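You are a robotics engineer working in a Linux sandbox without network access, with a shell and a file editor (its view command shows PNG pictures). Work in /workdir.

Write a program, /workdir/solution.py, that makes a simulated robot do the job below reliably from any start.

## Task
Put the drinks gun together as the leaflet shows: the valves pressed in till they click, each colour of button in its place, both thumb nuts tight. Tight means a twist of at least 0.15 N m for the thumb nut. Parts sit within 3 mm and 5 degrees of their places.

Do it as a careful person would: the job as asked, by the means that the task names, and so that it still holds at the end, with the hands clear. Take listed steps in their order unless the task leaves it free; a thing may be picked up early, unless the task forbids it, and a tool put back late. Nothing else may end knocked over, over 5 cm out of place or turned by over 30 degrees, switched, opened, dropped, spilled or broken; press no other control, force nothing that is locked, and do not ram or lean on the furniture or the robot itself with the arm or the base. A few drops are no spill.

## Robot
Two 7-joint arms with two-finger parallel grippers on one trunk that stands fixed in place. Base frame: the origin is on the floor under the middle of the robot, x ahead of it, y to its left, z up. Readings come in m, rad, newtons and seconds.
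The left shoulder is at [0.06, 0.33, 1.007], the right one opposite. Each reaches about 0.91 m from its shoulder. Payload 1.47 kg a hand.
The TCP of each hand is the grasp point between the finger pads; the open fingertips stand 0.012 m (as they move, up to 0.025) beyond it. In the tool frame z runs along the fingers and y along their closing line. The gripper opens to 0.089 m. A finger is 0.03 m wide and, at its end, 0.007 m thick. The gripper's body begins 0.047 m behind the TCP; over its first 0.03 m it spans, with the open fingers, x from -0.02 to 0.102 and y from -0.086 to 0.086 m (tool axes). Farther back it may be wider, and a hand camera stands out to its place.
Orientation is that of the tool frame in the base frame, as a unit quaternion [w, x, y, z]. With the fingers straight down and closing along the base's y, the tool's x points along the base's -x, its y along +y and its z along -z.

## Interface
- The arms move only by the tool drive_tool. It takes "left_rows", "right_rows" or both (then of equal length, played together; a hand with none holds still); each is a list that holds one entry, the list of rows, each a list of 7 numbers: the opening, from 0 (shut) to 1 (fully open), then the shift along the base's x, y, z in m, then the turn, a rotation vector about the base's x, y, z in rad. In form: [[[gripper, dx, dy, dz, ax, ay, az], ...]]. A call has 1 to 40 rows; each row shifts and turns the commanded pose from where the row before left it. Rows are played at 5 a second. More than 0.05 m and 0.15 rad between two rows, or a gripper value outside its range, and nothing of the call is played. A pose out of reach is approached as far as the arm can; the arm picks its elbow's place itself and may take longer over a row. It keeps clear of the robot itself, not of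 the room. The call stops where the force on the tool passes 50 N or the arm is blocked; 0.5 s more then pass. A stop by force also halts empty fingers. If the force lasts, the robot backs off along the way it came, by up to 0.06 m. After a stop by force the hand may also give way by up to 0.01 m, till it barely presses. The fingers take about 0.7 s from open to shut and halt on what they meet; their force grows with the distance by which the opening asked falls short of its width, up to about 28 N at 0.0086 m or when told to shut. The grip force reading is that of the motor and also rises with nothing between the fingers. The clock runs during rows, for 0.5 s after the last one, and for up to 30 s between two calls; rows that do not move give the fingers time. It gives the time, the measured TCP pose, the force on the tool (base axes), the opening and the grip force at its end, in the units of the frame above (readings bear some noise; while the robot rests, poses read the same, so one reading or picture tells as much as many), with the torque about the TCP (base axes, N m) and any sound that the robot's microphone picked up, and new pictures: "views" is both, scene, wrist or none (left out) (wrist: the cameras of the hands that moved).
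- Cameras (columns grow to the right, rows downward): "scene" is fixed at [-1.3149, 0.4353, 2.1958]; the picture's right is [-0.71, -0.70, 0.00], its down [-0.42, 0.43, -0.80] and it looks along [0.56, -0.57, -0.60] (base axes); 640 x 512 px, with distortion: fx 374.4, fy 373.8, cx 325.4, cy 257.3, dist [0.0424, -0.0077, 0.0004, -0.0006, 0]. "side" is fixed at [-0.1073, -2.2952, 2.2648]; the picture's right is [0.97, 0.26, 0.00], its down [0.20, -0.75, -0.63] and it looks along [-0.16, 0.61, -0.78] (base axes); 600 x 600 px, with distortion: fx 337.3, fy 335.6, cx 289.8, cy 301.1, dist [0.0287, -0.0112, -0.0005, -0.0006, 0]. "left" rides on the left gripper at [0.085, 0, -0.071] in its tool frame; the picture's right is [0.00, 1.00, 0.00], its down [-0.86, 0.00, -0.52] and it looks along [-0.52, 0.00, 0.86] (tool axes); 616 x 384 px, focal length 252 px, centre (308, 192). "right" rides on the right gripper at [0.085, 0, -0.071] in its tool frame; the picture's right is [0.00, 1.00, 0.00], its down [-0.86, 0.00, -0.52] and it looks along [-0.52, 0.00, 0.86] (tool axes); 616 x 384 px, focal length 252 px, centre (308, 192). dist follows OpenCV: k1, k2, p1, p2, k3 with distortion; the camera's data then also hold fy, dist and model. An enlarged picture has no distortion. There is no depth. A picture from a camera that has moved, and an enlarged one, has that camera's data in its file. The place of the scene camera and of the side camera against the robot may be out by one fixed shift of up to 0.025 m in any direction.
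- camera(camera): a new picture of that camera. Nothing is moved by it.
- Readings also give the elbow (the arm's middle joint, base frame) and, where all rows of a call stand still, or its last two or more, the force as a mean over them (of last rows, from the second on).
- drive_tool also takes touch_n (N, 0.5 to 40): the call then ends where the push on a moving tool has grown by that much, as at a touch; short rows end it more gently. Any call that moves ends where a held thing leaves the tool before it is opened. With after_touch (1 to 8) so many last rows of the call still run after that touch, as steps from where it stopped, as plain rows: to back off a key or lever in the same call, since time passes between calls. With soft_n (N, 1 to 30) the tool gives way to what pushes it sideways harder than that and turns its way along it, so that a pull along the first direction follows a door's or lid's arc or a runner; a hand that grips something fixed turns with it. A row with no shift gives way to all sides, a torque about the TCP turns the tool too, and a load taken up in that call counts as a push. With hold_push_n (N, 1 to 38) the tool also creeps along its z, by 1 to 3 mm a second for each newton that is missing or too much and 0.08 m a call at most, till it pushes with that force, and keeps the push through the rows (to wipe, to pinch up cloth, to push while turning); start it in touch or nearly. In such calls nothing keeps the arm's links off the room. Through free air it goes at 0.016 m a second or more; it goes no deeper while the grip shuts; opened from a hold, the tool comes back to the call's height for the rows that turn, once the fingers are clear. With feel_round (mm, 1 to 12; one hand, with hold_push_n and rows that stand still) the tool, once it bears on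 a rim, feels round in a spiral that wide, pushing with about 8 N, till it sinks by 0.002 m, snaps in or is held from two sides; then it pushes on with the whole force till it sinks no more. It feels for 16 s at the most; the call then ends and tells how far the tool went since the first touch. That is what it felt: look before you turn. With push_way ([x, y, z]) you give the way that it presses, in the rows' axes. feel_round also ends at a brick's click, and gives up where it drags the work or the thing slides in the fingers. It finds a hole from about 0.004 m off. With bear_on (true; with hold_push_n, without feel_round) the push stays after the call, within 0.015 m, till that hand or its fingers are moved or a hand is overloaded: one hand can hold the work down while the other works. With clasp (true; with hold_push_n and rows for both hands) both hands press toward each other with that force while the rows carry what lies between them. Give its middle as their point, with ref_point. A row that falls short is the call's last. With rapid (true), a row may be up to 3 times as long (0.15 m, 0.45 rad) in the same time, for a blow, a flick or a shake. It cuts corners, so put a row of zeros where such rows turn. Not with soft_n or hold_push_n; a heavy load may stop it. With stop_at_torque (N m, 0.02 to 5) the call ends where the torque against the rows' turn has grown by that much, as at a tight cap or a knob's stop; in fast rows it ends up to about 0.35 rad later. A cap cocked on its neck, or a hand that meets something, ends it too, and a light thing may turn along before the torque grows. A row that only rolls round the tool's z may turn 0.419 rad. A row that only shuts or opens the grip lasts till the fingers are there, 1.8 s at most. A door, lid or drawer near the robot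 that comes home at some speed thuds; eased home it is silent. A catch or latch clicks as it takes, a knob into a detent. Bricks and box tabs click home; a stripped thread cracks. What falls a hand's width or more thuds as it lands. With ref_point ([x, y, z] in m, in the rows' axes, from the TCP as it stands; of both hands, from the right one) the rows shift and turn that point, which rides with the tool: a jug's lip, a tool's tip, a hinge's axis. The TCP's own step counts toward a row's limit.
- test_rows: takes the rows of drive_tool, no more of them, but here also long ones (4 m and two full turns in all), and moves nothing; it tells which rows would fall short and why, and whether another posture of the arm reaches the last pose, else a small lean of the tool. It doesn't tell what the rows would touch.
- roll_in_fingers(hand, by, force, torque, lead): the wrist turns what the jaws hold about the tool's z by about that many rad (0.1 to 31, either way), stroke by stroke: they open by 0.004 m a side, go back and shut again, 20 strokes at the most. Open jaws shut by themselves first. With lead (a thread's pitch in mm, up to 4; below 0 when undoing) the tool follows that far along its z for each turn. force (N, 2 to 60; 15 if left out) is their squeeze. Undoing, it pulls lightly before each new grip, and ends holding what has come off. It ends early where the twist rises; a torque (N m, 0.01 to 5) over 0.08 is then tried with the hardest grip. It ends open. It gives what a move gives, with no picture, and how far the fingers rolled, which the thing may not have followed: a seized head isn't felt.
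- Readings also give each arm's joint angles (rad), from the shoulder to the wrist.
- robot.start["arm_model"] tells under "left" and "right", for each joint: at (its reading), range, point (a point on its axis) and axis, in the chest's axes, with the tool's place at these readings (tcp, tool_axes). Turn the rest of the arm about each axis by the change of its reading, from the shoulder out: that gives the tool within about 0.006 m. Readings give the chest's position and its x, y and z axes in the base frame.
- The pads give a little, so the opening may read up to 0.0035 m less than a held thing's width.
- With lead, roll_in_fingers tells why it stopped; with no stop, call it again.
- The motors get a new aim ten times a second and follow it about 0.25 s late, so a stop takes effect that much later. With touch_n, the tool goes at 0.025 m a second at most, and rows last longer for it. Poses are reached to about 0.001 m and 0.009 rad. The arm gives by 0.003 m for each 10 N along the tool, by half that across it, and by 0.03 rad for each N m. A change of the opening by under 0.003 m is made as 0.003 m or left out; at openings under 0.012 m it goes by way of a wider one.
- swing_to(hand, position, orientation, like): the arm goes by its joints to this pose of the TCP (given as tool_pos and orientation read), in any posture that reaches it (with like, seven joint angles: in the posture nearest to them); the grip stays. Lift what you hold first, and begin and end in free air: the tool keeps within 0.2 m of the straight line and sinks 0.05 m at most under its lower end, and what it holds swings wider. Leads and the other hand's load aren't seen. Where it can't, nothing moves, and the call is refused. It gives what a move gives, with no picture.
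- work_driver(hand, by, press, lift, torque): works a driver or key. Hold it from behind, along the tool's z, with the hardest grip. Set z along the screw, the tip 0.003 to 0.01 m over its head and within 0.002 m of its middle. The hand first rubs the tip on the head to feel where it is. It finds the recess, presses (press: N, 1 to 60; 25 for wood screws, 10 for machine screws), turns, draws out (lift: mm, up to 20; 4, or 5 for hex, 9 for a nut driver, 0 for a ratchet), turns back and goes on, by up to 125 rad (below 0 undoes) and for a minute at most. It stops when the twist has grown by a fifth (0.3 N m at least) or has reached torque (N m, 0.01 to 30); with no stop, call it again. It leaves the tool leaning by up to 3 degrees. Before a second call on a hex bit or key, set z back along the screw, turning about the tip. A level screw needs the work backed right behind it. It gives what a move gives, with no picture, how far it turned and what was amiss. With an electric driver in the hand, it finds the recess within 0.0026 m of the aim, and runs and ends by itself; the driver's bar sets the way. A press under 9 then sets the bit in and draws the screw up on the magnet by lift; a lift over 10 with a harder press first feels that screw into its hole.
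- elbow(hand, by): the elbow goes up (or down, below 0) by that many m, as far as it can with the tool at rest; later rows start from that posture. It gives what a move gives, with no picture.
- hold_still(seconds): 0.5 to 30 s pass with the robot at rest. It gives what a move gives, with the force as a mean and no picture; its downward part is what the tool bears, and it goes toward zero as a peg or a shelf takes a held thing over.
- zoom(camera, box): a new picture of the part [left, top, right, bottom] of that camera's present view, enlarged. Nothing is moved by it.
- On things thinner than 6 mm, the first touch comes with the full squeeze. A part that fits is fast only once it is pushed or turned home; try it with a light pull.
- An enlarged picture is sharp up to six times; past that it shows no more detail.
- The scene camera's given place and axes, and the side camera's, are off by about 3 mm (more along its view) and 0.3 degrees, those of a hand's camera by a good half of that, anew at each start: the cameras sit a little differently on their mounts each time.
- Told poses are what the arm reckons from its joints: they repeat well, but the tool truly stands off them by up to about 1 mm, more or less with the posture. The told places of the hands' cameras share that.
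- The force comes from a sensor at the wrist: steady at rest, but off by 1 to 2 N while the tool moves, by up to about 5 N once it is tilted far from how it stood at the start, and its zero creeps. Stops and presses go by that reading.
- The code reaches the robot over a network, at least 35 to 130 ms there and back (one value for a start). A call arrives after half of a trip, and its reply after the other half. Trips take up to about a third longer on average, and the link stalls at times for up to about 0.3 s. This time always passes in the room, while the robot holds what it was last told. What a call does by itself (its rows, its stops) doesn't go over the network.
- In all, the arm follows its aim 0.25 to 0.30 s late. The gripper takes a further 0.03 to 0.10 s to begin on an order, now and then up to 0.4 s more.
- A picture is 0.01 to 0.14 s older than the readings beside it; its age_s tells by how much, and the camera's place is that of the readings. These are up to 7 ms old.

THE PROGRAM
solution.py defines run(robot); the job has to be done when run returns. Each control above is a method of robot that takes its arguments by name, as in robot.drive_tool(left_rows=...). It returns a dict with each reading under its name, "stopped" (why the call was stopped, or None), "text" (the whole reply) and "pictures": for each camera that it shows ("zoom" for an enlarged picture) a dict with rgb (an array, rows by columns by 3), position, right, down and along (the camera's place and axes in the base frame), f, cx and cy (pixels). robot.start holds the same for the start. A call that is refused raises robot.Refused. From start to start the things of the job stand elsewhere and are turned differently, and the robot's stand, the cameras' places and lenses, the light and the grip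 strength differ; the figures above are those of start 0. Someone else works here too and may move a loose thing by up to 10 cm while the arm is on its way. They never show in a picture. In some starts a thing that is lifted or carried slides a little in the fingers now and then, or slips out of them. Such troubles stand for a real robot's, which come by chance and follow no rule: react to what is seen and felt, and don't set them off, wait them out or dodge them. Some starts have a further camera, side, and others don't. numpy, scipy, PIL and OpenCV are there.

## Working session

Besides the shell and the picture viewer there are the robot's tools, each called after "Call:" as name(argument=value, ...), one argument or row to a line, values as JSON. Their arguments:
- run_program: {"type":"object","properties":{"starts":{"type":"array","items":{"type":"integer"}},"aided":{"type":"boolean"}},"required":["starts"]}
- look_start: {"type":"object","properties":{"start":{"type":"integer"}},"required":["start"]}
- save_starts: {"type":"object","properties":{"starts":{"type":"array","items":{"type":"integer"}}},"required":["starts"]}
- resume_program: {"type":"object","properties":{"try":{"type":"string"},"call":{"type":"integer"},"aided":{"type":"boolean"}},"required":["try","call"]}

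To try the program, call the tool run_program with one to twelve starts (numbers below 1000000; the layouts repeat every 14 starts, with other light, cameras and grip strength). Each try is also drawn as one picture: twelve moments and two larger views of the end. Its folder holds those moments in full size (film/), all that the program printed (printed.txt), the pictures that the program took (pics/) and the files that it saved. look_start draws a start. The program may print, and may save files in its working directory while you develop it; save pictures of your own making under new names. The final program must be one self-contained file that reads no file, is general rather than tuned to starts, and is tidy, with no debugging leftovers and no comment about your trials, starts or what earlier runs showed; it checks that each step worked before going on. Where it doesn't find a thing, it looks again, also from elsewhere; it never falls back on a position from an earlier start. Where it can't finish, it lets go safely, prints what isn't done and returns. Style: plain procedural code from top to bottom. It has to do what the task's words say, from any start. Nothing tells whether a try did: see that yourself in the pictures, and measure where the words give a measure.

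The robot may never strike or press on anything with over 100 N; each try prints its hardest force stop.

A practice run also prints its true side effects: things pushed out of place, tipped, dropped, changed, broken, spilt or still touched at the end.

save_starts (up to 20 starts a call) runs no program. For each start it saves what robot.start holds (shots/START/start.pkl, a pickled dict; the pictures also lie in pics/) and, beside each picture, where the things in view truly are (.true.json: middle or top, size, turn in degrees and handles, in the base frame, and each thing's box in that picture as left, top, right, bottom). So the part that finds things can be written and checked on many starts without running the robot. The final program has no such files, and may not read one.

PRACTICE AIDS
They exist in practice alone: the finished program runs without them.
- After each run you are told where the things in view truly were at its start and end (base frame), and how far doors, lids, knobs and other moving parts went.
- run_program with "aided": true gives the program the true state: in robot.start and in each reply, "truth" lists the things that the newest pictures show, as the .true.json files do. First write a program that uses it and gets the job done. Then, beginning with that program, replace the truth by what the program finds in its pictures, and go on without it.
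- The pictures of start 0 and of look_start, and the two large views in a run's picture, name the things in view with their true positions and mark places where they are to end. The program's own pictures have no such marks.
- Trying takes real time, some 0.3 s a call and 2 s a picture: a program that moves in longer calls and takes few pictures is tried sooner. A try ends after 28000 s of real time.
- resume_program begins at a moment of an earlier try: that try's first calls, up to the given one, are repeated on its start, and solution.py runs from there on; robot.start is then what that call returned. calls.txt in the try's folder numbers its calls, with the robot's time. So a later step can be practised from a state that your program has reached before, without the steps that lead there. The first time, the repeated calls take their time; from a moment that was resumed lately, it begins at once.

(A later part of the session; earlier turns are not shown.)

```bash
cd /workdir && cat src/h_job.py src/g_stray.py
```

```text
# ---------------------------------------------------------------- the job

def feel_top(hand, point, yaw, tilt, above, opening=0.0):
    """Touch a level top near point with the fingertips. Gives the pose for point and the height over it."""
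    target = corner_pose(point, yaw, tilt, opening)
    state["jaws"][hand] = opening
    move(hand, raised(target, above + 6 * MM), settle=2)
    settle_at(hand, raised(target, above))
    touched = feel_down(hand, above + 7 * MM)
    height = pose(hand)[0][2] - target[0][2] - 0.4 * MM
    log("top", touched, (pose(hand)[0] - target[0]) / MM)  #DEV
    if not touched or height < -4.5 * MM:
        raise Trouble("it is not in its place")
    return target, height


def press_home(plan, left):
    """Press a valve that stands in its bore with the shut fingers till it clicks."""
    hand, top = plan["hand"], on_gun(plan["seat"]) + part_height("valve") * UP
    lift(hand, 0.02)
    for _ in range(3):
        target, _ = feel_top(hand, top, plan["yaw"], plan["tilt"], left + 4 * MM)
        clicked = any("snap" in str(bear_down(hand, push).get("heard")) for push in (14, 21, 27, 33, 38, 43))
        bear_down(hand, 3)
        height = pose(hand)[0][2] - target[0][2]
        log("pressed", clicked, height / MM)  #DEV
        move(hand, raised(target, 0.03), pace=0.012)
        if height < (4 if clicked else 2.5) * MM:
            return
    raise Trouble("it did not click home")


def pat_down(plan, left):
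    """Feel with the fingertips on its long edges whether a plate lies on its seat, and work it down if not."""
    hand, (kind, seat) = plan["hand"], state["built"][-1]
    lift(hand, 0.03)
    for push in (4, 7, 10, 14, 0):
        target, left = feel_top(hand, on_gun(seat) + part_height(kind) * UP, plan["yaw"], plan["tilt"],
                                left + 4 * MM, opening=0.046)
        if left < 1.5 * MM or not push:
            break
        bear_down(hand, push)
        wiggle(hand)
    move(hand, raised(target, 0.04), pace=0.012)
    if left > 2.8 * MM:
        raise Trouble("it does not lie flat on its seat")


def round_the_stud(stud, start, angle):
    angles = np.linspace(0, angle, int(np.ceil(abs(angle) / 0.11)) + 1)[1:]
    return [(stud + about_z(a) @ (start[0] - stud), about_z(a) @ start[1]) for a in angles]


def start_thread(plan):
    """Turn the nut on its stud under a light push till a light pull no longer lifts it."""
    hand, stud, start = plan["hand"], held_pose(plan["hand"])[0], pose(plan["hand"])
    for _ in range(9):
        preload = give(hand)[:3, :3] @ (-2.5 * UP)
        stroke = [start] + round_the_stud(stud, start, -NUT_STROKE)
        if go(hand, *[(place + preload, axes) for place, axes in stroke], stop_at_torque=0.25):
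            return
        end = stroke[-1]
        go(hand, (end[0] - preload, end[1]), settle=3)
        pull = force(hand)[2]
        log("pull", pull, (pose(hand)[0] - end[0]) / MM)  #DEV
        go(hand, end)
        if pull < -1.2:
            return
        held = state["held"]
        release(hand)
        move(hand, *round_the_stud(stud, end, NUT_STROKE), settle=1)
        set_jaws(hand, 0.0)
        state["held"] = held
        if not holding(hand):
            raise Trouble("the nut fell off its stud")
    raise Trouble("the nut did not take the thread")


def tighten(plan):
    """Spin a started nut down by stroking its rim with the pads, then turn it tight in a grip.

    It is tight once three strokes in a row meet the twist asked. Each is then played to its end
    with the pads slipping, because a hand that was stopped swings back a little.
    """
    hand, tilt, first = plan["hand"], plan["tilt"], plan["yaw"]
    yaw, foot, opening = first - NUT_STROKE / 2, on_gun(plan["seat"]), GRIPS["nut"]["release"]

    def beside(ahead, left):
        return grip_pose("nut", foot + about_z(yaw) @ [ahead * MM, left * MM, 0], yaw, tilt)

    def spin_down(cycles):
        move(hand, beside(0, 0), pace=0.01)
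        strokes = [beside(*corner) for corner in ((-9, -7), (0, -7), (9, -7), (9, 7), (0, 7), (-9, 7))]
        go(hand, beside(-9, 0), *strokes * cycles, beside(-9, 0), beside(0, 0))

    def thread_left():
        move(hand, raised(beside(0, 0), 0.022))
        _, height = feel_top(hand, foot + part_height("nut") * UP, yaw, tilt, 8 * MM, opening=0.012)
        move(hand, raised(beside(0, 0), 0.022))
        set_jaws(hand, opening)
        return height

    def twist(least):
        start = grip_pose("nut", foot, first, tilt)
        move(hand, start, pace=0.01, settle=1)
        if set_jaws(hand, 0.0) < 0.018:
            raise Trouble("the nut is not on its stud")
        stroke = round_the_stud(foot, start, -NUT_STROKE)
        resisted = "torque" in (go(hand, *stroke, stop_at_torque=least) or "")
        log("stroke", least, resisted, yaw_of(pose(hand)[1]) - first)  #DEV
        if resisted:
            go(hand, stroke[-1])
        set_jaws(hand, opening)
        return resisted

    spin_down(27)
    for again, least in enumerate((0.22, 0.22, 0.22, 0.2, 0.2, 0.18, 0.16)):
        tight = twist(least) and twist(least) and twist(least)
        left = thread_left()
        if tight and left < (2.2 + 0.25 * again) * MM:
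            return
        spin_down(int(np.clip(4 + left / (0.25 * MM), 4, 24)))
    raise Trouble("the nut did not come tight")


def check_seated(name, plan):
    """Look at the gun from above: a button or a plate has to show on its seat."""
    kind, seat = state["built"][-1]
    pic = inspect_gun(plan["hand"], plan["yaw"])
    if kind not in ("valve", "nut"):
        place = on_gun(seat)
        (found, _), support = match_part([pic], name, (place, state["gun"][1]), level_slides(4 * MM), step=0.8 * MM)
        log("seated", name, (found - place) / MM, support)  #DEV
        if support < 0.28 or np.linalg.norm(found - place) > 2.8 * MM:
            raise Trouble("it does not sit in its place")


def loose_part(name):
    """The loose part of this name to take next: one that has strayed, else the nearest."""
    parts = [part for part in state["loose"] if part["name"] == name]
    if not parts:
        raise Trouble("it is nowhere to be seen")
    shoulder = state["shoulder"][state["working"]]
    return min(parts, key=lambda part: np.linalg.norm(part["pose"][0] - shoulder) - ("sure" in part))


def fetch(part, seats):
    """Take a part, after setting it right if it can't be taken well as it lies. Gives the plan for it."""
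    for _ in range(8):
        plan = best_plan(part, seats)
        bother = plan["pick_cost"] if plan else np.inf
        grips = best_grips(part) if part["kind"] in STACKS and bother > 14 else []
        least = min([bother - 8] + [grip["cost"] for grip in grips])
        sweep = best_sweep(part, part) if least > 22 else None
        if sweep and sweep["cost"] < least:
            part = sweep_out(part, sweep)
        elif grips and grips[0]["cost"] + 8 < bother:
            part = set_right(part, grips)
        elif plan:
            log("PLAN", part["name"], plan["hand"], "cost", plan["cost"], bother, plan["style"], "yaws", yaw_of(plan["pick"][1]), plan["yaw"])  #DEV
            hand, yaw = state["seen_from"] or (None, 0.0)
            if hand != plan["hand"] or (part["kind"] in PLATES and abs(wrap(yaw - plan["yaw"])) > 0.3):
                inspect_gun(plan["hand"], plan["yaw"])
            take(part, plan)
            return plan
        else:
            part = make_room(part)
    raise Trouble("it does not stand free yet")


def sits_on(part, seat):
    offset, upright = part["pose"][0] - on_gun(seat), part["pose"][1][2, 2] > 0.99
    return upright and np.hypot(*offset[:2]) < 3.5 * MM and offset[2] < ENTRIES[part["kind"]]["rim"]


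def return_to(part, plan):
    """Come back to a part that already sits on its seat, and grip it if it is a nut. Gives its height over the seat."""
    hand, kind = plan["hand"], part["kind"]
    inspect_gun(hand, plan["yaw"])
    left = part["pose"][0][2] - on_gun(plan["seat"])[2]
    part["pose"] = on_gun(plan["seat"]) + left * UP, part["pose"][1]
    target = grip_pose(kind, part["pose"][0], plan["yaw"], plan["tilt"])
    state["jaws"][hand] = GRIPS[kind]["release"]
    travel(hand, raised(target, 0.04))
    state["loose"] = [other for other in state["loose"] if other is not part]
    if kind == "nut":
        grasp(hand, part, [raised(target, 0.04), target], GRIPS[kind]["width"])
    return left + 2 * MM


def install(name, places):
    """Fetch a part and fit it at a free one of these places; after trouble, look round and try again.

    If the trouble lasts, a part that has strayed is searched for anew, for it may have been mistaken.
    """
    kind, count, plan = kind_of(name), len(state["built"]), None
    seats = [place + SEAT_HEIGHTS[kind] * UP for place in places]
    seats = [seat for seat in seats if not any(np.allclose(seat, taken) for _, taken in state["built"])]
    for attempt in range(9):
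        try:
            if attempt:
                back_off()
            if attempt and attempt % 3 == 0:
                state["loose"] = [part for part in state["loose"] if part["name"] != name or "sure" not in part]
            if plan and kind == "button" and missing(name):
                state["loose"].append({"kind": kind, "name": name, "pose": (on_gun(plan["seat"]), state["gun"][1])})
            if attempt or missing(name):
                take_stock()
                snapshot()  #DEV
            part = loose_part(name)
            if plan and sits_on(part, plan["seat"]):
                left = return_to(part, plan)
            else:
                plan = fetch(part, seats)
                left = insert(plan)
            if kind == "nut":
                start_thread(plan)
            if state["held"]:
                release(plan["hand"])
            state["built"].append((kind, plan["seat"]))
            if kind == "valve":
                press_home(plan, left)
            elif kind in PLATES:
                pat_down(plan, left)
            elif kind == "nut":
                tighten(plan)
            else:
                lift(plan["hand"], 0.03)
            check_seated(name, plan)
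            state["wanted"].remove(name)
            checkpoint(f"b{count + 1}")  #DEV
            return
        except Trouble as trouble:
            print(f"{name}: {trouble}")
            log("TROUBLE", name, trouble)  #DEV
            del state["built"][count:]
            state["seen_from"] = None
    raise Trouble(f"the {name} could not be fitted")


def stand_clear():
    """Leave the working hand empty and away from the work."""
    hand = state["working"]
    if hand is None:
        return
    with contextlib.suppress(Trouble):
        if state["gun"] is not None and state["wanted"]:
            back_off()
    with contextlib.suppress(Trouble):
        if holding(hand):
            feel_down(hand, pose(hand)[0][2] - table_height(), touch=4.0, pace=4 * MM)
            release(hand)
            lift(hand, 0.045)
    with contextlib.suppress(Trouble):
        if not holding(hand):
            park(hand)


def run(robot):
    steps = [("valve", [bore]) for bore in BORES] + [("retainer", [np.zeros(3)])]
    steps += [(f"{colour} button", [bore]) for colour, bore in zip(LEAFLET_COLOURS, BORES)]
    steps += [("face plate", [np.zeros(3)]), ("nut", STUDS), ("nut", STUDS)]
    begin(robot)
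    state["wanted"] = [name for name, _ in steps]
    try:
        find_gun()
        state["gun"] = raised(state["gun"], feel_handle(state["working"]))
        survey_kit()
        checkpoint("b0")  #DEV
        for name, places in steps:
            install(name, places)
        print("The drinks gun is put together.")
    except Trouble as trouble:
        print(f"Stopped: {trouble}. Not done: {', '.join(state['wanted'])}.")
    stand_clear()


# ---------------------------------------------------------------- parts that have fallen or been moved

def colour_spots(pic, before, name):
    """Points, each with a score, where the colour of a round part shows that no known part explains."""
    alike, blur = likeness(pic, name), 4.5 * MM * pic["f"] / (pic["eye"][2] - table_height())
    score = alike * (0.4 + 0.6 * (1 if pic is before else novelty(pic, before)))
    for kind, place, axes in known_parts():
        if kind in ("button", "nut") or name in ("valve", "white button"):
            outline = np.int32(project(pic, place + 1.15 * part_points(kind) @ axes.T).clip(-9999, 9999))
            score *= cv2.fillConvexPoly(np.ones(score.shape), cv2.convexHull(outline), 0.5 * (kind in PLATES))
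    score = cv2.GaussianBlur(score, (0, 0), blur) - 0.7 * cv2.GaussianBlur(alike, (0, 0), 3 * blur)
    rows, columns = np.nonzero((score == maximum_filter(score, 21)) & (score > 0.06))
    blocks, spots = obstacles(), []
    for value, *pixel in sorted(zip(score[rows, columns], columns, rows), reverse=True)[:8]:
        ray = np.linspace(on_level(pic, pixel, table_height() + 0.12), on_level(pic, pixel, table_height()), 120)
        clear = gaps(ray, blocks).min(axis=1)
        landing = np.argmax(clear < MM)
        spots += [(value, ray[max(landing - 6, 0)], 0.0), (0.5 * value, ray[np.argmax(clear < 6 * MM)], 0.0)]
    return spots


def suspects(name, views):
    """Points, the likeliest first, where a missing part may be, each with a guess at its yaw."""
    if name in PLATES:
        spots = [spot for pic, _ in views for height in (0.015, 0.045, 0.09)
                 for spot in hole_patterns(pic, table_height() + height, PLATES[name]["hole"])]
    else:
        spots = [spot for pic, before in views for spot in colour_spots(pic, before, name)]
    chosen = []
    for _, point, yaw in sorted(spots, key=lambda spot: -spot[0]):
        if in_kit_area(point, 0.1) and all(np.linalg.norm(point - other) > 0.018 for other, _ in chosen):
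            chosen.append((point, yaw))
    return chosen


def two_looks(point, span):
    """Two pictures of what lies at a point, from places well apart that have a clear sight of it over the kit."""
    ball, blocks = point + 8 * MM * np.vstack([np.eye(3), -np.eye(3)[:2]]), obstacles()

    def drawback(spot):
        sight = sight_lines(ball, spot + 0.19 * UP, 0.15, 3 * MM)[:, 2:]
        outside = max(0, abs((spot - state["gun"][0]) @ state["gun"][1][:, 1]) - 0.22)
        return np.mean(gaps(sight, blocks).min(axis=(1, 2)) < 0) + np.linalg.norm(spot - point) + 3 * outside

    spots = [point + state["gun"][1] @ [x, y, 0] for x in (-0.05, 0.01, 0.06)
             for y in (-0.2, -0.13, -0.06, 0.0, 0.06, 0.13, 0.2)]
    pics, eyes = [], []
    for spot in sorted(spots, key=drawback):
        if all(np.linalg.norm(spot - other) > 0.1 for other in eyes):
            try:
                pic = look(look_down(spot, 0.19, yaw_of(state["gun"][1])), point, span)
            except Trouble:
                continue
            if not pics or np.linalg.norm(pic["eye"] - pics[0]["eye"]) > 0.07:
                pics.append(pic)
                eyes.append(spot)
            if len(pics) == 2:
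                return pics
    raise Trouble("a place can't be seen from two sides")


def tipped(yaw, tilt):
    """The axes of a round part whose top has fallen by tilt toward yaw."""
    return about_z(yaw) @ turn([0, tilt, 0])


def fit_stray(pics, name, point, yaw):
    """Fit a part in any attitude near a point to two pictures. Gives its pose and how well it fits."""
    ray = unit(point - pics[0]["eye"])
    side = unit(np.cross(ray, pics[1]["eye"] - point))
    if name in PLATES:
        attitudes = [about_z(yaw + askew) @ turn([roll, pitch, 0]) for askew in (-0.08, -0.04, 0, 0.04, 0.08)
                     for roll in (-0.6, -0.35, 0, 0.35, 0.6) for pitch in (-0.6, -0.35, 0, 0.35, 0.6)]
        stages = (1, (10, 10, 0), 0, 2.5, 12), (2, (3, 3, 27), 0, 2.5, 5), (2, (2, 2, 4), 0.2, 2.5, 2)
    else:
        attitudes = [tipped(2 * np.pi * share / count, np.radians(tilt)) for tilt, count in
                     ((0, 1), (35, 10), (68, 20), (92, 24), (115, 20), (145, 10), (180, 1)) for share in range(count)]
        stages = (1, (15, 15, 0), 0, 1.3, 20), (2, (2, 2, 18), 0, 1.3, 6), (2, (1, 1, 2.5), 0.2, 1.2, 1)
    fits = [((point - middle_of(kind_of(name), 0, axes), axes), 0.0) for axes in attitudes]
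    for count, reaches, lean, step, kept in (*stages, (2, (0.6, 0.6, 1.2), 0.04, 0.8, 1)):
        slides = [slide(way, reach * MM) for way, reach in zip((side, np.cross(ray, side), ray), reaches) if reach]
        leans, refined = (lean, lean, 0.15 * lean * (name in PLATES)), []
        options = {"step": step * MM, "polished": int(lean > 0), "screens": obstacles() if lean else None}
        for start, _ in fits:
            freedoms = slides + [spin(axis, limit) for axis, limit in zip(start[1].T, leans) if limit]
            refined.append(match_part(pics[:count], name, start, freedoms, **options))
        fits = sorted(refined, key=lambda fit: -fit[1])[:kept]
    return fits[0]


def settled(kind, place, axes):
    """A measured pose, made level if it nearly is and put down on what is right under it."""
    middle = middle_of(kind, place, axes)
    if abs(axes[2, 2]) > np.cos(0.04 if kind in PLATES else 0.12):
        axes = Rotation.align_vectors([UP * np.sign(axes[2, 2])], [axes[:, 2]])[0].as_matrix() @ axes
    place = middle - middle_of(kind, 0, axes)
    points, blocks = place + part_points(kind) @ axes.T, obstacles()
    heights = points[:, 2:] - blocks[:, -1]
    over = (gaps(points * [1, 1, 0], solid(blocks) - [0, 0, 0, 0, 0, 0, 1, 0]) < -MM) & (heights > -4 * MM)
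    gap = heights[over & (blocks[:, -1] < middle[2])].min(initial=1.0)
    return place - UP * gap * (gap < 4 * MM), axes


def locate(name, point, yaw):
    """Look closely whether a part that is not known yet rests near a point. Gives it, or None."""
    kind = kind_of(name)
    pics = two_looks(point, 0.17 if kind in PLATES else 0.08)
    patterns = hole_patterns(pics[0], point[2], PLATES[kind]["hole"]) if kind in PLATES else []
    point, yaw = next((spot for score, *spot in patterns if score > 0.35 and np.linalg.norm(spot[0] - point) < 0.045),
                      (point, yaw))
    fitted, support = fit_stray(pics, name, point, yaw)
    place, axes = settled(kind, *fitted)
    gap = gaps(fitted[0] + part_points(kind) @ fitted[1].T, obstacles()).min()
    middle = middle_of(kind, place, axes)
    known = any(other[0] == kind and np.linalg.norm(middle_of(*other) - middle) < 8 * MM for other in known_parts())
    log("locate", name, point / MM, middle_of(kind, *fitted) / MM, axes[:, 2], support, "gap", gap / MM, known)  #DEV
    if support < (0.5 if kind in PLATES else 0.38) or known or (kind == "button" and in_rack(middle)):
        return None
    if kind in STACKS and axes[2, 2] > 0.999:
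        axes = about_z(label_yaw(pics[0], place, yaw_of(state["gun"][1])) if kind == "button" else 0)
    rests = -3.6 * MM < gap < 5 * MM or (kind in STACKS and axes[2, 2] > 0.95)
    sure = rests and support > (0.62 if kind in PLATES else 0.42)
    return {"kind": kind, "name": name, "pose": (place, axes), "support": support, "sure": sure}


def screens_of(part):
    """What may hide some of a part that has strayed."""
    return obstacles(part) if "sure" in part else None


def still_there(part, pics):
    options = {"step": 0.8 * MM, "polished": 1, "screens": screens_of(part)}
    fits = [match_part([pic], part["name"], part["pose"], level_slides(2.5 * MM), **options) for pic in pics]
    log("  still", part["name"], np.array([support for _, support in fits]))  #DEV
    return any(support > 0.45 for _, support in fits)


def take_stock():
    """Look the table over again: keep the parts that are where they were, and search for the others."""
    views, doubtful = look_over(USUAL_VIEWS), []
    state["loose"] = [part for part in state["loose"] if still_there(part, [pic for pic, _ in views])]
    for further in (False, True):
        names = [name for name in dict.fromkeys(state["wanted"]) if missing(name)]
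        if names and further:
            views = look_over(FURTHER_VIEWS)
        for name in names:
            for point, yaw in suspects(name, views)[:8]:
                part = locate(name, point, yaw) if missing(name) else None
                if part:
                    (state["loose"] if part["sure"] else doubtful).append(part)
    for part in sorted(doubtful, key=lambda part: -part["support"]):
        if missing(part["name"]):
            state["loose"].append(part)
```

```bash
cd /workdir && sed -n 178,240p src/e_plan.py && sed -n 1,50p src/g_tip.py && cat t39.py
```

```text
    """Go to a pose by the lowest simple path on which the hand and its load clear everything.

    If the arm can't follow it, or ends up cramped, it swings there from above in an easy posture.
    At the edge of the mapped area it comes down by feel.
    """
    start, blocks, held = state["aim"][hand], obstacles(), state["held"]
    points = np.vstack([hand_points(held["width"]), load_points()]) if held else hand_points(state["jaws"][hand])
    if state["gun"] is not None:
        if room(points, goal, surroundings()) < 8 * MM:
            travel(hand, raised(goal, 0.03))
            creep(hand, goal, settle=2)
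            return
        blocks = np.vstack([blocks, surroundings()])
    needed = min(18 * MM, 0.9 * room(points, start, blocks), 0.9 * room(points, goal, blocks))

    def via(share, level):
        place, axes = between(start, goal, share)
        return np.append(place[:2], level), axes

    def clear(path):
        return all(room(points, step, blocks) >= needed for step in steps_along([state["aim"][hand]] + path))

    low = max(start[0][2], goal[0][2])
    high = max(low, obstacles()[:, -1].max() + 0.085)
    paths = [[goal]] + [[via(share, low), goal] for share in (0.7, 0.4, 0.0)]
    paths += [[via(a, level), via(b, level), goal] for level in (low, (low + high) / 2, high)
              for a, b in ((0.3, 0.7), (0.0, 0.7), (0.3, 1.0), (0.0, 1.0))]
    path, pace = next(filter(clear, paths), paths[-1]), 0.03 if held else 0.04
    if reachable(hand, path):
        if go(hand, *path, pace=pace, settle=2):
            raise Trouble(f"the {hand} hand met something on its way")
        if not cramped(hand) and np.linalg.norm(pose(hand)[0] - goal[0]) < 8 * MM:
            mend_aim(hand)
            return
    over = via(1.0, high + 0.04)
    go(hand, raised(pose(hand), over[0][2] - pose(hand)[0][2]), pace=pace)
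    try:
        swing(hand, over)
    except Trouble:
        with contextlib.suppress(Trouble):
            swing(hand, (over[0], leaning(bearing(hand, over[0]), 0.5)))
        ways = ([between(goal, over, share), goal] for share in (0.3, 0.6, 1.0))
        over = next((way[0] for way in ways if clear(way) and reachable(hand, way)), None)
        if over is None:
            raise
        move(hand, over, pace=pace)
    move(hand, goal, pace=pace, settle=2)


def park(hand):
    """Take a hand up and back beside the trunk."""
    state["jaws"][hand] = FULL_OPENING
    shoulder, (place, axes) = state["shoulder"][hand], state["aim"][hand]
    if place[2] < shoulder[2] - 0.05:
        go(hand, (np.append(place[:2], shoulder[2] - 0.05), axes))
    swing(hand, (shoulder + [0.3, 0.15 * shoulder[1], 0.03], leaning(0, 0.5)))


def use(hand):
    """One hand works at a time; the other one waits out of its way."""
    if state["working"] not in (None, hand):
        park(state["working"])
    state["working"] = hand


# ---------------------------------------------------------------- setting parts right

def bite(kind, offset, turned):
    """Where the two pads meet a round part, and how much of its length they then hold.

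    The part's pose is given in the tool's axes, from the middle of the pads' ends.
    """
    def under_pads(points, margin):
        return (np.abs(points[..., 0]) < 0.015 - margin) & (points[..., 2] < -margin)

    heights = np.arange(0.5 * MM, part_height(kind), MM)
    radii = STACKS[kind][np.searchsorted(STACKS[kind][:, 2], heights), 0]
    core = offset + heights[:, None] * turned[:, 2]
    skin = core[:, None] + radii[:, None, None] * (circle(0, 0, 0, 1, 24)[:, :3] @ turned.T)
    covered = skin[under_pads(skin, -MM), 1]
    if not len(covered):
        return 0.0, 0.0, 0.0
    low, high = covered.min(), covered.max()
    if abs(turned[1, 2]) < 0.01:
        return low, high, MM * np.sum(under_pads(core, 1.5 * MM) & (2 * radii > high - low - 3.2 * MM))
    ends = [np.abs(skin[..., 1] - end) < 1.5 * MM for end in (low, high)]
    return low, high, 16 * MM * min(under_pads(skin[end], MM).mean() for end in ends)


def way_down(kind, offset, turned):
    """The tilt at which best to set down a part held so, and what that costs: least if it then stands."""
    axis = turned[:, 2]
    upright = np.arctan2(axis[0], -axis[2])
    for further, slack, cost in ((0, 0.3 if kind == "button" else 0.26, 0), (np.pi / 2, 0.25, 12),
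                                 (-np.pi / 2, 0.25, 12), (np.pi, 0.2, 24)):
        wanted = wrap(upright + further)
        tilt = np.clip(wanted, TILTS[0], TILTS[-1])
        up = UP @ leaning(0, tilt)
        spare = -0.015 * abs(up[0]) - ((offset + part_points(kind) @ turned.T) @ up).min()
        if abs(tilt - wanted) <= slack and spare > (-2 if cost else 1.5) * MM:
            return tilt, cost + 12 * abs(tilt - wanted) + max(0, 3 - spare / MM)
    return 0.0, np.inf


def loose_grips(part):
    """The ways to grip a round part however it lies, each with what it costs to set the part right from there.

    A part that lies nearly square to the pads is taken to come square; another one can only be moved.
    """
    kind, (place, axes) = part["kind"], part["pose"]
    middle, lowest = middle_of(kind, place, axes), outline_of(part)[:, 2].min()
    for angle, tilt in itertools.product(np.arange(32) * np.pi / 16, TILTS):
        yaw = np.arctan2(axes[1, 2], axes[0, 2]) + angle
from dev import *
import sys
def log(*a): pass
state.update(pickle.load(open('runs/052_start8/case355.pkl','rb')))
part=loose_part('white button'); s=best_sweep(part,part); pts=hand_points(0.0); blocks=obstacles(part)
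a,b=s['in'][-1],s['out'][0]; print(s['cost'],(b[0]-a[0])/MM)
for sh in np.linspace(0,1,13):
    t=between(a,b,sh); g=gaps(t[0]+pts@t[1].T,blocks); i,k=np.unravel_index(g.argmin(),g.shape)
    print(round(sh,2),round(g.min()/MM,1),pts[i]/MM,blocks[k]/MM)
```

```bash
cd /workdir && cat src/d_motion.py src/g_handle.py
```

```text
# ---------------------------------------------------------------- moving and looking

def call(control, **arguments):
    try:
        reply = getattr(state["robot"], control)(**arguments)
    except state["robot"].Refused as refusal:
        raise Trouble(f"{control} was refused: {refusal}") from refusal
    if "left_tool_pos" in reply:
        state["reading"] = reply
    trace(control, arguments, reply)  #DEV
    return reply


def reading(hand, name):
    return np.array(state["reading"][f"{hand}_{name}"])


def pose(hand):
    axes = Rotation.from_quat(np.roll(reading(hand, "orientation"), -1)).as_matrix()
    return reading(hand, "tool_pos") - state["sag"][hand] * UP, axes


def row(hand, shift=(0, 0, 0), rotation=(0, 0, 0)):
    return [float(v) for v in (np.clip(state["jaws"][hand] / FULL_OPENING, 0, 1), *shift, *rotation)]


def rows_through(hand, poses, pace, turn_pace=0.12):
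    rows = []
    for (p0, a0), (p1, a1) in zip([state["aim"][hand]] + list(poses), poses):
        rotation = Rotation.from_matrix(a1 @ a0.T).as_rotvec()
        count = int(max(1, np.ceil(np.linalg.norm(p1 - p0) / pace), np.ceil(np.linalg.norm(rotation) / turn_pace)))
        rows += [row(hand, (p1 - p0) / count, rotation / count)] * count
    return rows


def play(hand, rows, **options):
    """Play rows and keep count of the commanded pose, which is finer than the motors' steps."""
    track = [state["aim"][hand]]
    reply = call("drive_tool", **{f"{hand}_rows": [rows]}, **options)
    for step in np.repeat(np.array(rows) / 10, 10, axis=0):
        track.append((track[-1][0] + step[1:4], turn(step[4:]) @ track[-1][1]))
    place, axes = pose(hand)
    if "on the row's line" in reply["text"]:
        track.append(min(track, key=lambda p: np.linalg.norm(p[0] - place) + 0.01 * np.linalg.norm(p[1] - axes)))
    elif reply["stopped"] or "out of reach" in reply["text"]:
        track.append((place, axes))
    state["aim"][hand] = track[-1]
    if state["held"] and "left the tool" in (reply["stopped"] or ""):
        raise Trouble("the part slipped out of the fingers")
    return reply


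def go(hand, *poses, pace=0.04, settle=0, **options):
    """Move through poses. Gives why the move was stopped, or None."""
    rows = rows_through(hand, poses, pace) + [row(hand)] * settle
    for first in range(0, len(rows), 40):
        stopped = play(hand, rows[first:first + 40], **options)["stopped"]
        if stopped:
            return stopped
    return None


def mend_aim(hand):
    """Draw the counted pose toward the measured one while the hand rests in free air, for each stop puts it off."""
    miss = np.linalg.norm(pose(hand)[0] - state["aim"][hand][0])
    state["aim"][hand] = between(state["aim"][hand], pose(hand), 1 - 0.6 / max(1, miss / MM))


def move(hand, *poses, **options):
    """Move through free air."""
    stopped = go(hand, *poses, **options)
    if "left the tool" in (stopped or ""):
        stopped = go(hand, poses[-1], **options)
    if stopped or np.linalg.norm(pose(hand)[0] - poses[-1][0]) > 8 * MM:
        raise Trouble(f"the {hand} hand did not get where it was sent ({stopped or 'out of reach'})")
    if options.get("settle"):
        mend_aim(hand)


def settle_at(hand, target):
    """Go to a pose in free air and correct what the motors' coarse steps leave over."""
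    move(hand, target, pace=0.01, settle=1)
    miss = (target[0] - pose(hand)[0]) * [1, 1, 0]
    if np.linalg.norm(miss) > 0.7 * MM:
        play(hand, [row(hand, 0.6 * miss), row(hand)])


def lift(hand, height, pace=0.01):
    move(hand, raised(state["aim"][hand], height), pace=pace)


def feel_down(hand, depth, touch=3.0, pace=1.5 * MM):
    """Sink straight down till the hand touches something. Gives whether it did."""
    state["rest_force"][hand] = reading(hand, "contact_force")
    return bool(go(hand, raised(state["aim"][hand], -depth), pace=pace, touch_n=touch))


def wiggle(hand):
    """Circle and twist a little, so that what the hand bears on can slip off an edge into its hole."""
    place, axes = state["aim"][hand]
    circuit = [(place + 1.3 * MM * heading(angle), about_z(0.012 * np.sin(1.5 * angle)) @ axes)
               for angle in np.arange(16) * np.pi / 4]
    go(hand, *circuit, (place, axes), settle=2)


def set_jaws(hand, opening):
    state["jaws"][hand] = opening
    play(hand, [row(hand)])
    return float(reading(hand, "opening"))


def give(hand):
    """How the tool's pose yields to a force and a torque on it, as a 6 x 6 matrix."""
    model = state["arm_model"][hand]
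    axes, origin, joints = np.array(state["reading"]["chest axes"]).T, np.zeros(3), []
    for point, axis, start, angle in zip(model["point"], model["axis"], model["at"], reading(hand, "joint angles")):
        point, axis = axes @ point + origin, axes @ unit(np.array(axis))
        joints.append((point, axis))
        step = turn(axis * (angle - start))
        axes, origin = step @ axes, step @ (origin - point) + point
    tcp = axes @ model["tcp"] + origin
    jacobian = np.array([[*np.cross(axis, tcp - point), *axis] for point, axis in joints]).T
    matrix = jacobian / JOINT_STIFFNESS @ jacobian.T
    tool = pose(hand)[1]
    matrix[:3, :3] += tool * TOOL_GIVE @ tool.T
    return matrix


def force(hand):
    return reading(hand, "contact_force") - state["rest_force"][hand]


def bear_down(hand, push):
    """Lean on what the hand touches with this force, straight down. Gives the reply."""
    step = give(hand)[:, :3] @ (force(hand) - push * UP)
    return play(hand, [row(hand, step[:3] / 2, step[3:] / 2)] * 2 + [row(hand)] * 2)


def look(hand, point=None, span=None):
    """A picture from a hand; with a point, enlarged so that it is about span high there."""
    if point is None:
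        raw = call("camera", camera=hand)["pictures"][hand]
    else:
        place, axes = pose(hand)
        seen = CAMERA_AXES @ ((point - place) @ axes - state["mount"][hand])
        centre, f = state["lens"][hand]
        half = centre * np.clip(f * span / (2 * centre[1] * max(seen[2], 0.02)), 1 / 6, 1)
        middle = np.clip(centre + f * seen[:2] / max(seen[2], 0.02), half, 2 * centre - half)
        box = [float(v) for v in (*(middle - half), *(middle + half))]
        raw = call("zoom", camera=hand, box=box)["pictures"]["zoom"]
    pic = prepared(raw, hand)
    pic.update(hand=hand, opening=float(reading(hand, "opening")))
    keep(pic)  #DEV
    return pic


def calibrate_camera(hand):
    """Find how the camera sits on its mount from the outline of the open fingers."""
    pic = look(hand, pose(hand)[0], 0.075)
    shift, _, support = fit_edges([(pic, moved(finger_model(), pic["tcp"], pic["tool"]))], pic["tcp"],
                                  [slide(axis, 6 * MM) for axis in pic["tool"].T], step=0.8 * MM)
    if support > 0.55:
        state["mount"][hand] = state["mount"][hand] - shift @ pic["tool"]
        state["calibrated"].add(hand)
    log("mount", hand, state["mount"][hand] / MM, support)  #DEV


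def begin(robot):
    state.clear()
    state.update(robot=robot, reading=robot.start, arm_model=robot.start["arm_model"], calibrated=set(),
                 rest_force={}, aim={}, jaws={}, told_mount={}, mount={}, lens={}, shoulder={},
                 working=None, held=None, gun=None, seen_from=None, built=[], loose=[], fixtures={},
                 zeroed={}, first_views={}, wanted=[], mishaps=[], wariness=1, sag=dict.fromkeys(HANDS, 0.0))
    for hand in HANDS:
        raw = robot.start["pictures"][hand]
        axes = np.array([raw["right"], raw["down"], raw["along"]]).T @ CAMERA_AXES
        state["told_mount"][hand] = state["mount"][hand] = (raw["position"] - pose(hand)[0]) @ axes
        state["lens"][hand] = np.array([raw["cx"], raw["cy"]]), raw["f"]
        state["jaws"][hand], state["aim"][hand] = FULL_OPENING, pose(hand)
        state["shoulder"][hand] = robot.start["chest position"] + (
            np.array(robot.start["arm_model"][hand]["point"][0]) @ robot.start["chest axes"])


# ---------------------------------------------------------------- taking and placing

def grip_pose(kind, place, yaw, tilt, shift=0.0, roll=0.0, higher=0.0):
    """The tool's pose for holding an upright part whose foot is at place."""
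    grip = GRIPS[kind]
    corner = place + (grip["height"] + higher) * UP + (shift - grip["behind"]) * heading(yaw)
    return corner_pose(corner, yaw, tilt, grip["width"], roll)


def pick_pose(part, angle, style):
    """The tool's pose for taking a part as it lies, turned by angle from the part's own yaw."""
    (place, axes), (offset, tool) = part["pose"], grip_pose(part["kind"], np.zeros(3), angle, *style)
    return place + axes @ offset, axes @ tool


def plans_for(part, seats, hand):
    """The ways for a hand to take a part and to put it on one of the seats, each with its cost.

    A plate close to the gun is taken off its middle or with the hand rolled away, one that lies flat higher up.
    """
    kind, blocks = part["kind"], obstacles(part)
    taking, leaving = hand_points(GRIPS[kind]["take"]), hand_points(GRIPS[kind]["release"])
    turns, shifts, rolls, heights = np.radians(np.arange(-180, 180, 15)), [0], [0], [0]
    if kind in PLATES:
        turns, shifts, rolls = (0, np.pi), (0, -0.01, 0.01), (0, -0.08, 0.08, -0.16, 0.16, -0.24, 0.24)
        heights = [0, 1.3 * MM - GRIPS[kind]["height"]]
    for style in itertools.product((0.45, 0.55, 0.65, 0.75), shifts, rolls, heights):
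        tilt, shift, roll, higher = style
        if kind in PLATES and GRIPS[kind]["height"] + higher + PLATE_HALF[1] * abs(roll) > part_height(kind) - 3.5 * MM:
            continue
        base = ((tilt - 0.65) / 0.14) ** 2 + 250 * abs(shift) + 30 * abs(roll) + 2000 * higher
        base += 4 * (hand != state["working"])
        picks = [pick_pose(part, angle, style) for angle in turns]
        pick_costs = [pose_cost(hand, pick, taking, blocks) for pick in picks]
        for seat, end_turn in itertools.product(seats, turns) if np.isfinite(min(pick_costs)) else ():
            foot = on_gun(seat) + (ENTRIES[kind]["deepest"] + 0.04 * abs(roll)) * UP
            yaw = yaw_of(state["gun"][1]) + end_turn
            end = grip_pose(kind, foot, yaw, *style)
            end_cost = pose_cost(hand, end, leaving, blocks)
            if kind == "nut":
                end_cost += reach_cost(hand, grip_pose(kind, foot, yaw - NUT_STROKE, tilt))
            for pick, pick_cost, pick_turn in zip(picks, pick_costs, turns):
                straight = kind in PLATES or (kind == "button" and pick_turn == end_turn)
                cost = base + pick_cost + end_cost + 0.2 * abs(pick_turn - end_turn)
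                cost += 7 * (kind == "button" and not straight)
                if np.isfinite(cost):
                    yield {"cost": cost, "hand": hand, "seat": seat, "style": style, "tilt": tilt, "pick": pick,
                           "pick_turn": pick_turn, "pick_cost": pick_cost, "end": end, "yaw": yaw, "straight": straight}


def best_plan(part, seats):
    """The easiest way to take a part straight to one of the seats, or None."""
    if part["pose"][1][2, 2] < (0.7 if part["kind"] in PLATES else 0.999):
        return None
    plans = sorted((plan for hand in HANDS for plan in plans_for(part, seats, hand)), key=lambda plan: plan["cost"])
    if not plans:
        return None
    hand = plans[0]["hand"]
    use(hand)
    for plan in [plan for plan in plans if plan["hand"] == hand and plan["cost"] < plans[0]["cost"] + 6][:24:3]:
        pick, end = plan["pick"], plan["end"]
        if reachable(hand, [raised(pick, 0.1), pick, raised(pick, 0.1), raised(end, 0.05), end]):
            return plan
    return plans[0]


def measure_loose(hand, part):
    """Measure a part from close above, where the hand now is. Gives whether it shows there."""
    kind, (place, axes) = part["kind"], part["pose"]
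    pic = look(hand, middle_of(kind, place, axes), 0.16 if kind in PLATES else 0.06)
    freedoms = level_slides(6 * MM) + [spin(UP, 0.06)] if kind in PLATES else level_slides(9 * MM)
    step = (0.8 if kind in PLATES else 0.5) * MM
    fitted, support = match_part([pic], part["name"], part["pose"], freedoms, screens_of(part), step=step)
    log("measure", part["name"], (fitted[0] - place) / MM, fitted[0] / MM, support)  #DEV
    if support < (0.5 if kind in PLATES else 0.27):
        return False
    if kind == "button" and axes[2, 2] > 0.999:
        fitted = fitted[0], about_z(label_yaw(pic, fitted[0], yaw_of(axes)))
    part["pose"] = fitted
    return True


def grasp(hand, part, approach, width, slack=3 * MM, in_hand=None):
    """Follow the approach till the open jaws are round a part, and shut them."""
    state["mishaps"].append(approach[-1])
    creep(hand, *approach[1:])
    shut = set_jaws(hand, 0.0) + MM
    if shut < 6 * MM or abs(shut - width) > slack:
        raise Trouble("the fingers did not shut on it")
    state["mishaps"].pop()
    state["loose"] = [other for other in state["loose"] if other is not part]
    place, axes = pose(hand)
    in_hand = in_hand or ((part["pose"][0] - place) @ axes, axes.T @ part["pose"][1])
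    state["held"] = dict(part, in_hand=in_hand, width=max(width, shut))


def take(part, plan):
    hand, kind, yaw = plan["hand"], part["kind"], yaw_of(part["pose"][1])
    come_to(hand, raised(plan["pick"], 0.075 if kind in PLATES else 0.04), GRIPS[kind]["take"], plan["yaw"])
    if not measure_loose(hand, part):
        raise Trouble("it is no longer where it was seen")
    label_turn = (yaw_of(part["pose"][1]) - yaw) * (kind == "button")
    target = pick_pose(part, plan["pick_turn"] - label_turn, plan["style"])
    move(hand, raised(target, 0.04), settle=1)
    grasp(hand, part, [raised(target, 0.04), target], GRIPS[kind]["width"])
    move(hand, raised(target, 0.012), raised(target, 0.04), pace=7 * MM)


def holding(hand):
    return bool(state["held"]) and state["jaws"][hand] == 0 and reading(hand, "opening") > 5 * MM


def held_pose(hand):
    (place, axes), (offset, turned) = pose(hand), state["held"]["in_hand"]
    return place + axes @ offset, axes @ turned


def measure_held(hand):
    """See how the part now sits between the pads: it can slide along them and pitch."""
    if not holding(hand):
        raise Trouble("the part slipped out of the fingers")
    kind, (place, axes), start = state["held"]["kind"], pose(hand), held_pose(hand)
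    ahead, side = start[1].T[:2] if kind in PLATES else (heading(yaw_of(axes)), axes[:, 1])
    pic = look(hand, start[0] + part_height(kind) * UP, 0.15 if kind in PLATES else 0.05)
    if kind in PLATES:
        coarse = [slide(ahead, 8 * MM), slide(side, 0.8 * MM), slide(UP, 3 * MM), spin(side, 0.1)]
        fine = [slide(side, MM), slide(UP, MM), spin(ahead, 0.1), spin(UP, 0.01)]
        fitted, _ = fit_part([pic], kind, *start, coarse, step=0.8 * MM)
        fitted, support = fit_part([pic], kind, *fitted, fine)
    else:
        fitted, support = fit_part([pic], kind, *start, [slide(ahead, 7 * MM), slide(side, MM)])
        pitched, better = fit_part([pic], kind, *fitted, [slide(ahead, 5 * MM), spin(side, 0.25)])
        log("  pitched", (pitched[0] - start[0]) @ ahead / MM, Rotation.from_matrix(pitched[1] @ start[1].T).as_rotvec() @ side, better)  #DEV
        if better > support + 0.04:
            fitted, support = pitched, better
    log("held", np.array([ahead, side, UP]) @ (fitted[0] - start[0]) / MM, np.array([ahead, side, UP]) @ Rotation.from_matrix(fitted[1] @ start[1].T).as_rotvec() / MM, support)  #DEV
    if support > 0.3:
        state["held"]["in_hand"] = (fitted[0] - place) @ axes, axes.T @ fitted[1]


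def seat_pose(plan):
    """The tool's pose that has the held part upright on its seat."""
    offset, turned = state["held"]["in_hand"]
    axes = plan["end"][1]
    axes = Rotation.align_vectors([UP], [axes @ turned[:, 2]])[0].as_matrix() @ axes
    if plan["straight"]:
        askew = wrap(yaw_of(state["gun"][1]) - yaw_of(axes @ turned), np.pi)
        axes = about_z(np.clip(askew, -0.12, 0.12)) @ axes
    return on_gun(plan["seat"]) - axes @ offset, axes


def work_in(hand, kind, level):
    """Sink the held part toward its seat, pushing harder where it sticks. Gives the height left over it."""
    entry = ENTRIES[kind]
    feel_down(hand, pose(hand)[0][2] - level - entry["deepest"])
    for push in entry["pushes"]:
        left = pose(hand)[0][2] - level
        log("left", push, left / MM)  #DEV
        if left < entry["deepest"] + 2 * MM or (push > 8 and left > entry["rim"] - 1.2 * MM):
            break
        bear_down(hand, push)
        if kind in PLATES:
            wiggle(hand)
            if force(hand)[2] < push - 1:
                rest = pose(hand)[0][2] - level - entry["deepest"]
                go(hand, raised(state["aim"][hand], -rest), pace=1.5 * MM, touch_n=3)
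    left = pose(hand)[0][2] - level
    if force(hand)[2] > 2.5:
        bear_down(hand, 0)
    return left


def insert(plan):
    """Work the held part into its seat, a little aside if it lands on the rim. Gives the height left over the seat."""
    hand, kind = plan["hand"], state["held"]["kind"]
    entry = ENTRIES[kind]
    travel(hand, raised(seat_pose(plan), obstacles()[:, -1].max() + 0.015 - on_gun(plan["seat"])[2]))
    for again, aside in enumerate(np.array([(0, 0), (0, 0), (1.5, 0), (-1.5, 0), (0, 1.3), (0, -1.3)]) * MM):
        measure_held(hand)
        place, axes = seat_pose(plan)
        place = place + about_z(plan["yaw"]) @ np.append(aside, 0)
        settle_at(hand, raised((place, axes), entry["rim"] + 5 * MM))
        left = work_in(hand, kind, place[2])
        log("in", left / MM, (pose(hand)[0] - place) / MM)  #DEV
        if left < entry["will do" if again else "well in"] and holding(hand):
            return left
        move(hand, raised(pose(hand), entry["rim"] + 8 * MM - left), pace=6 * MM, settle=1)
    raise Trouble("it would not go into its place")


def release(hand):
    set_jaws(hand, GRIPS[state["held"]["kind"]]["release"])
    state["held"] = None
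```

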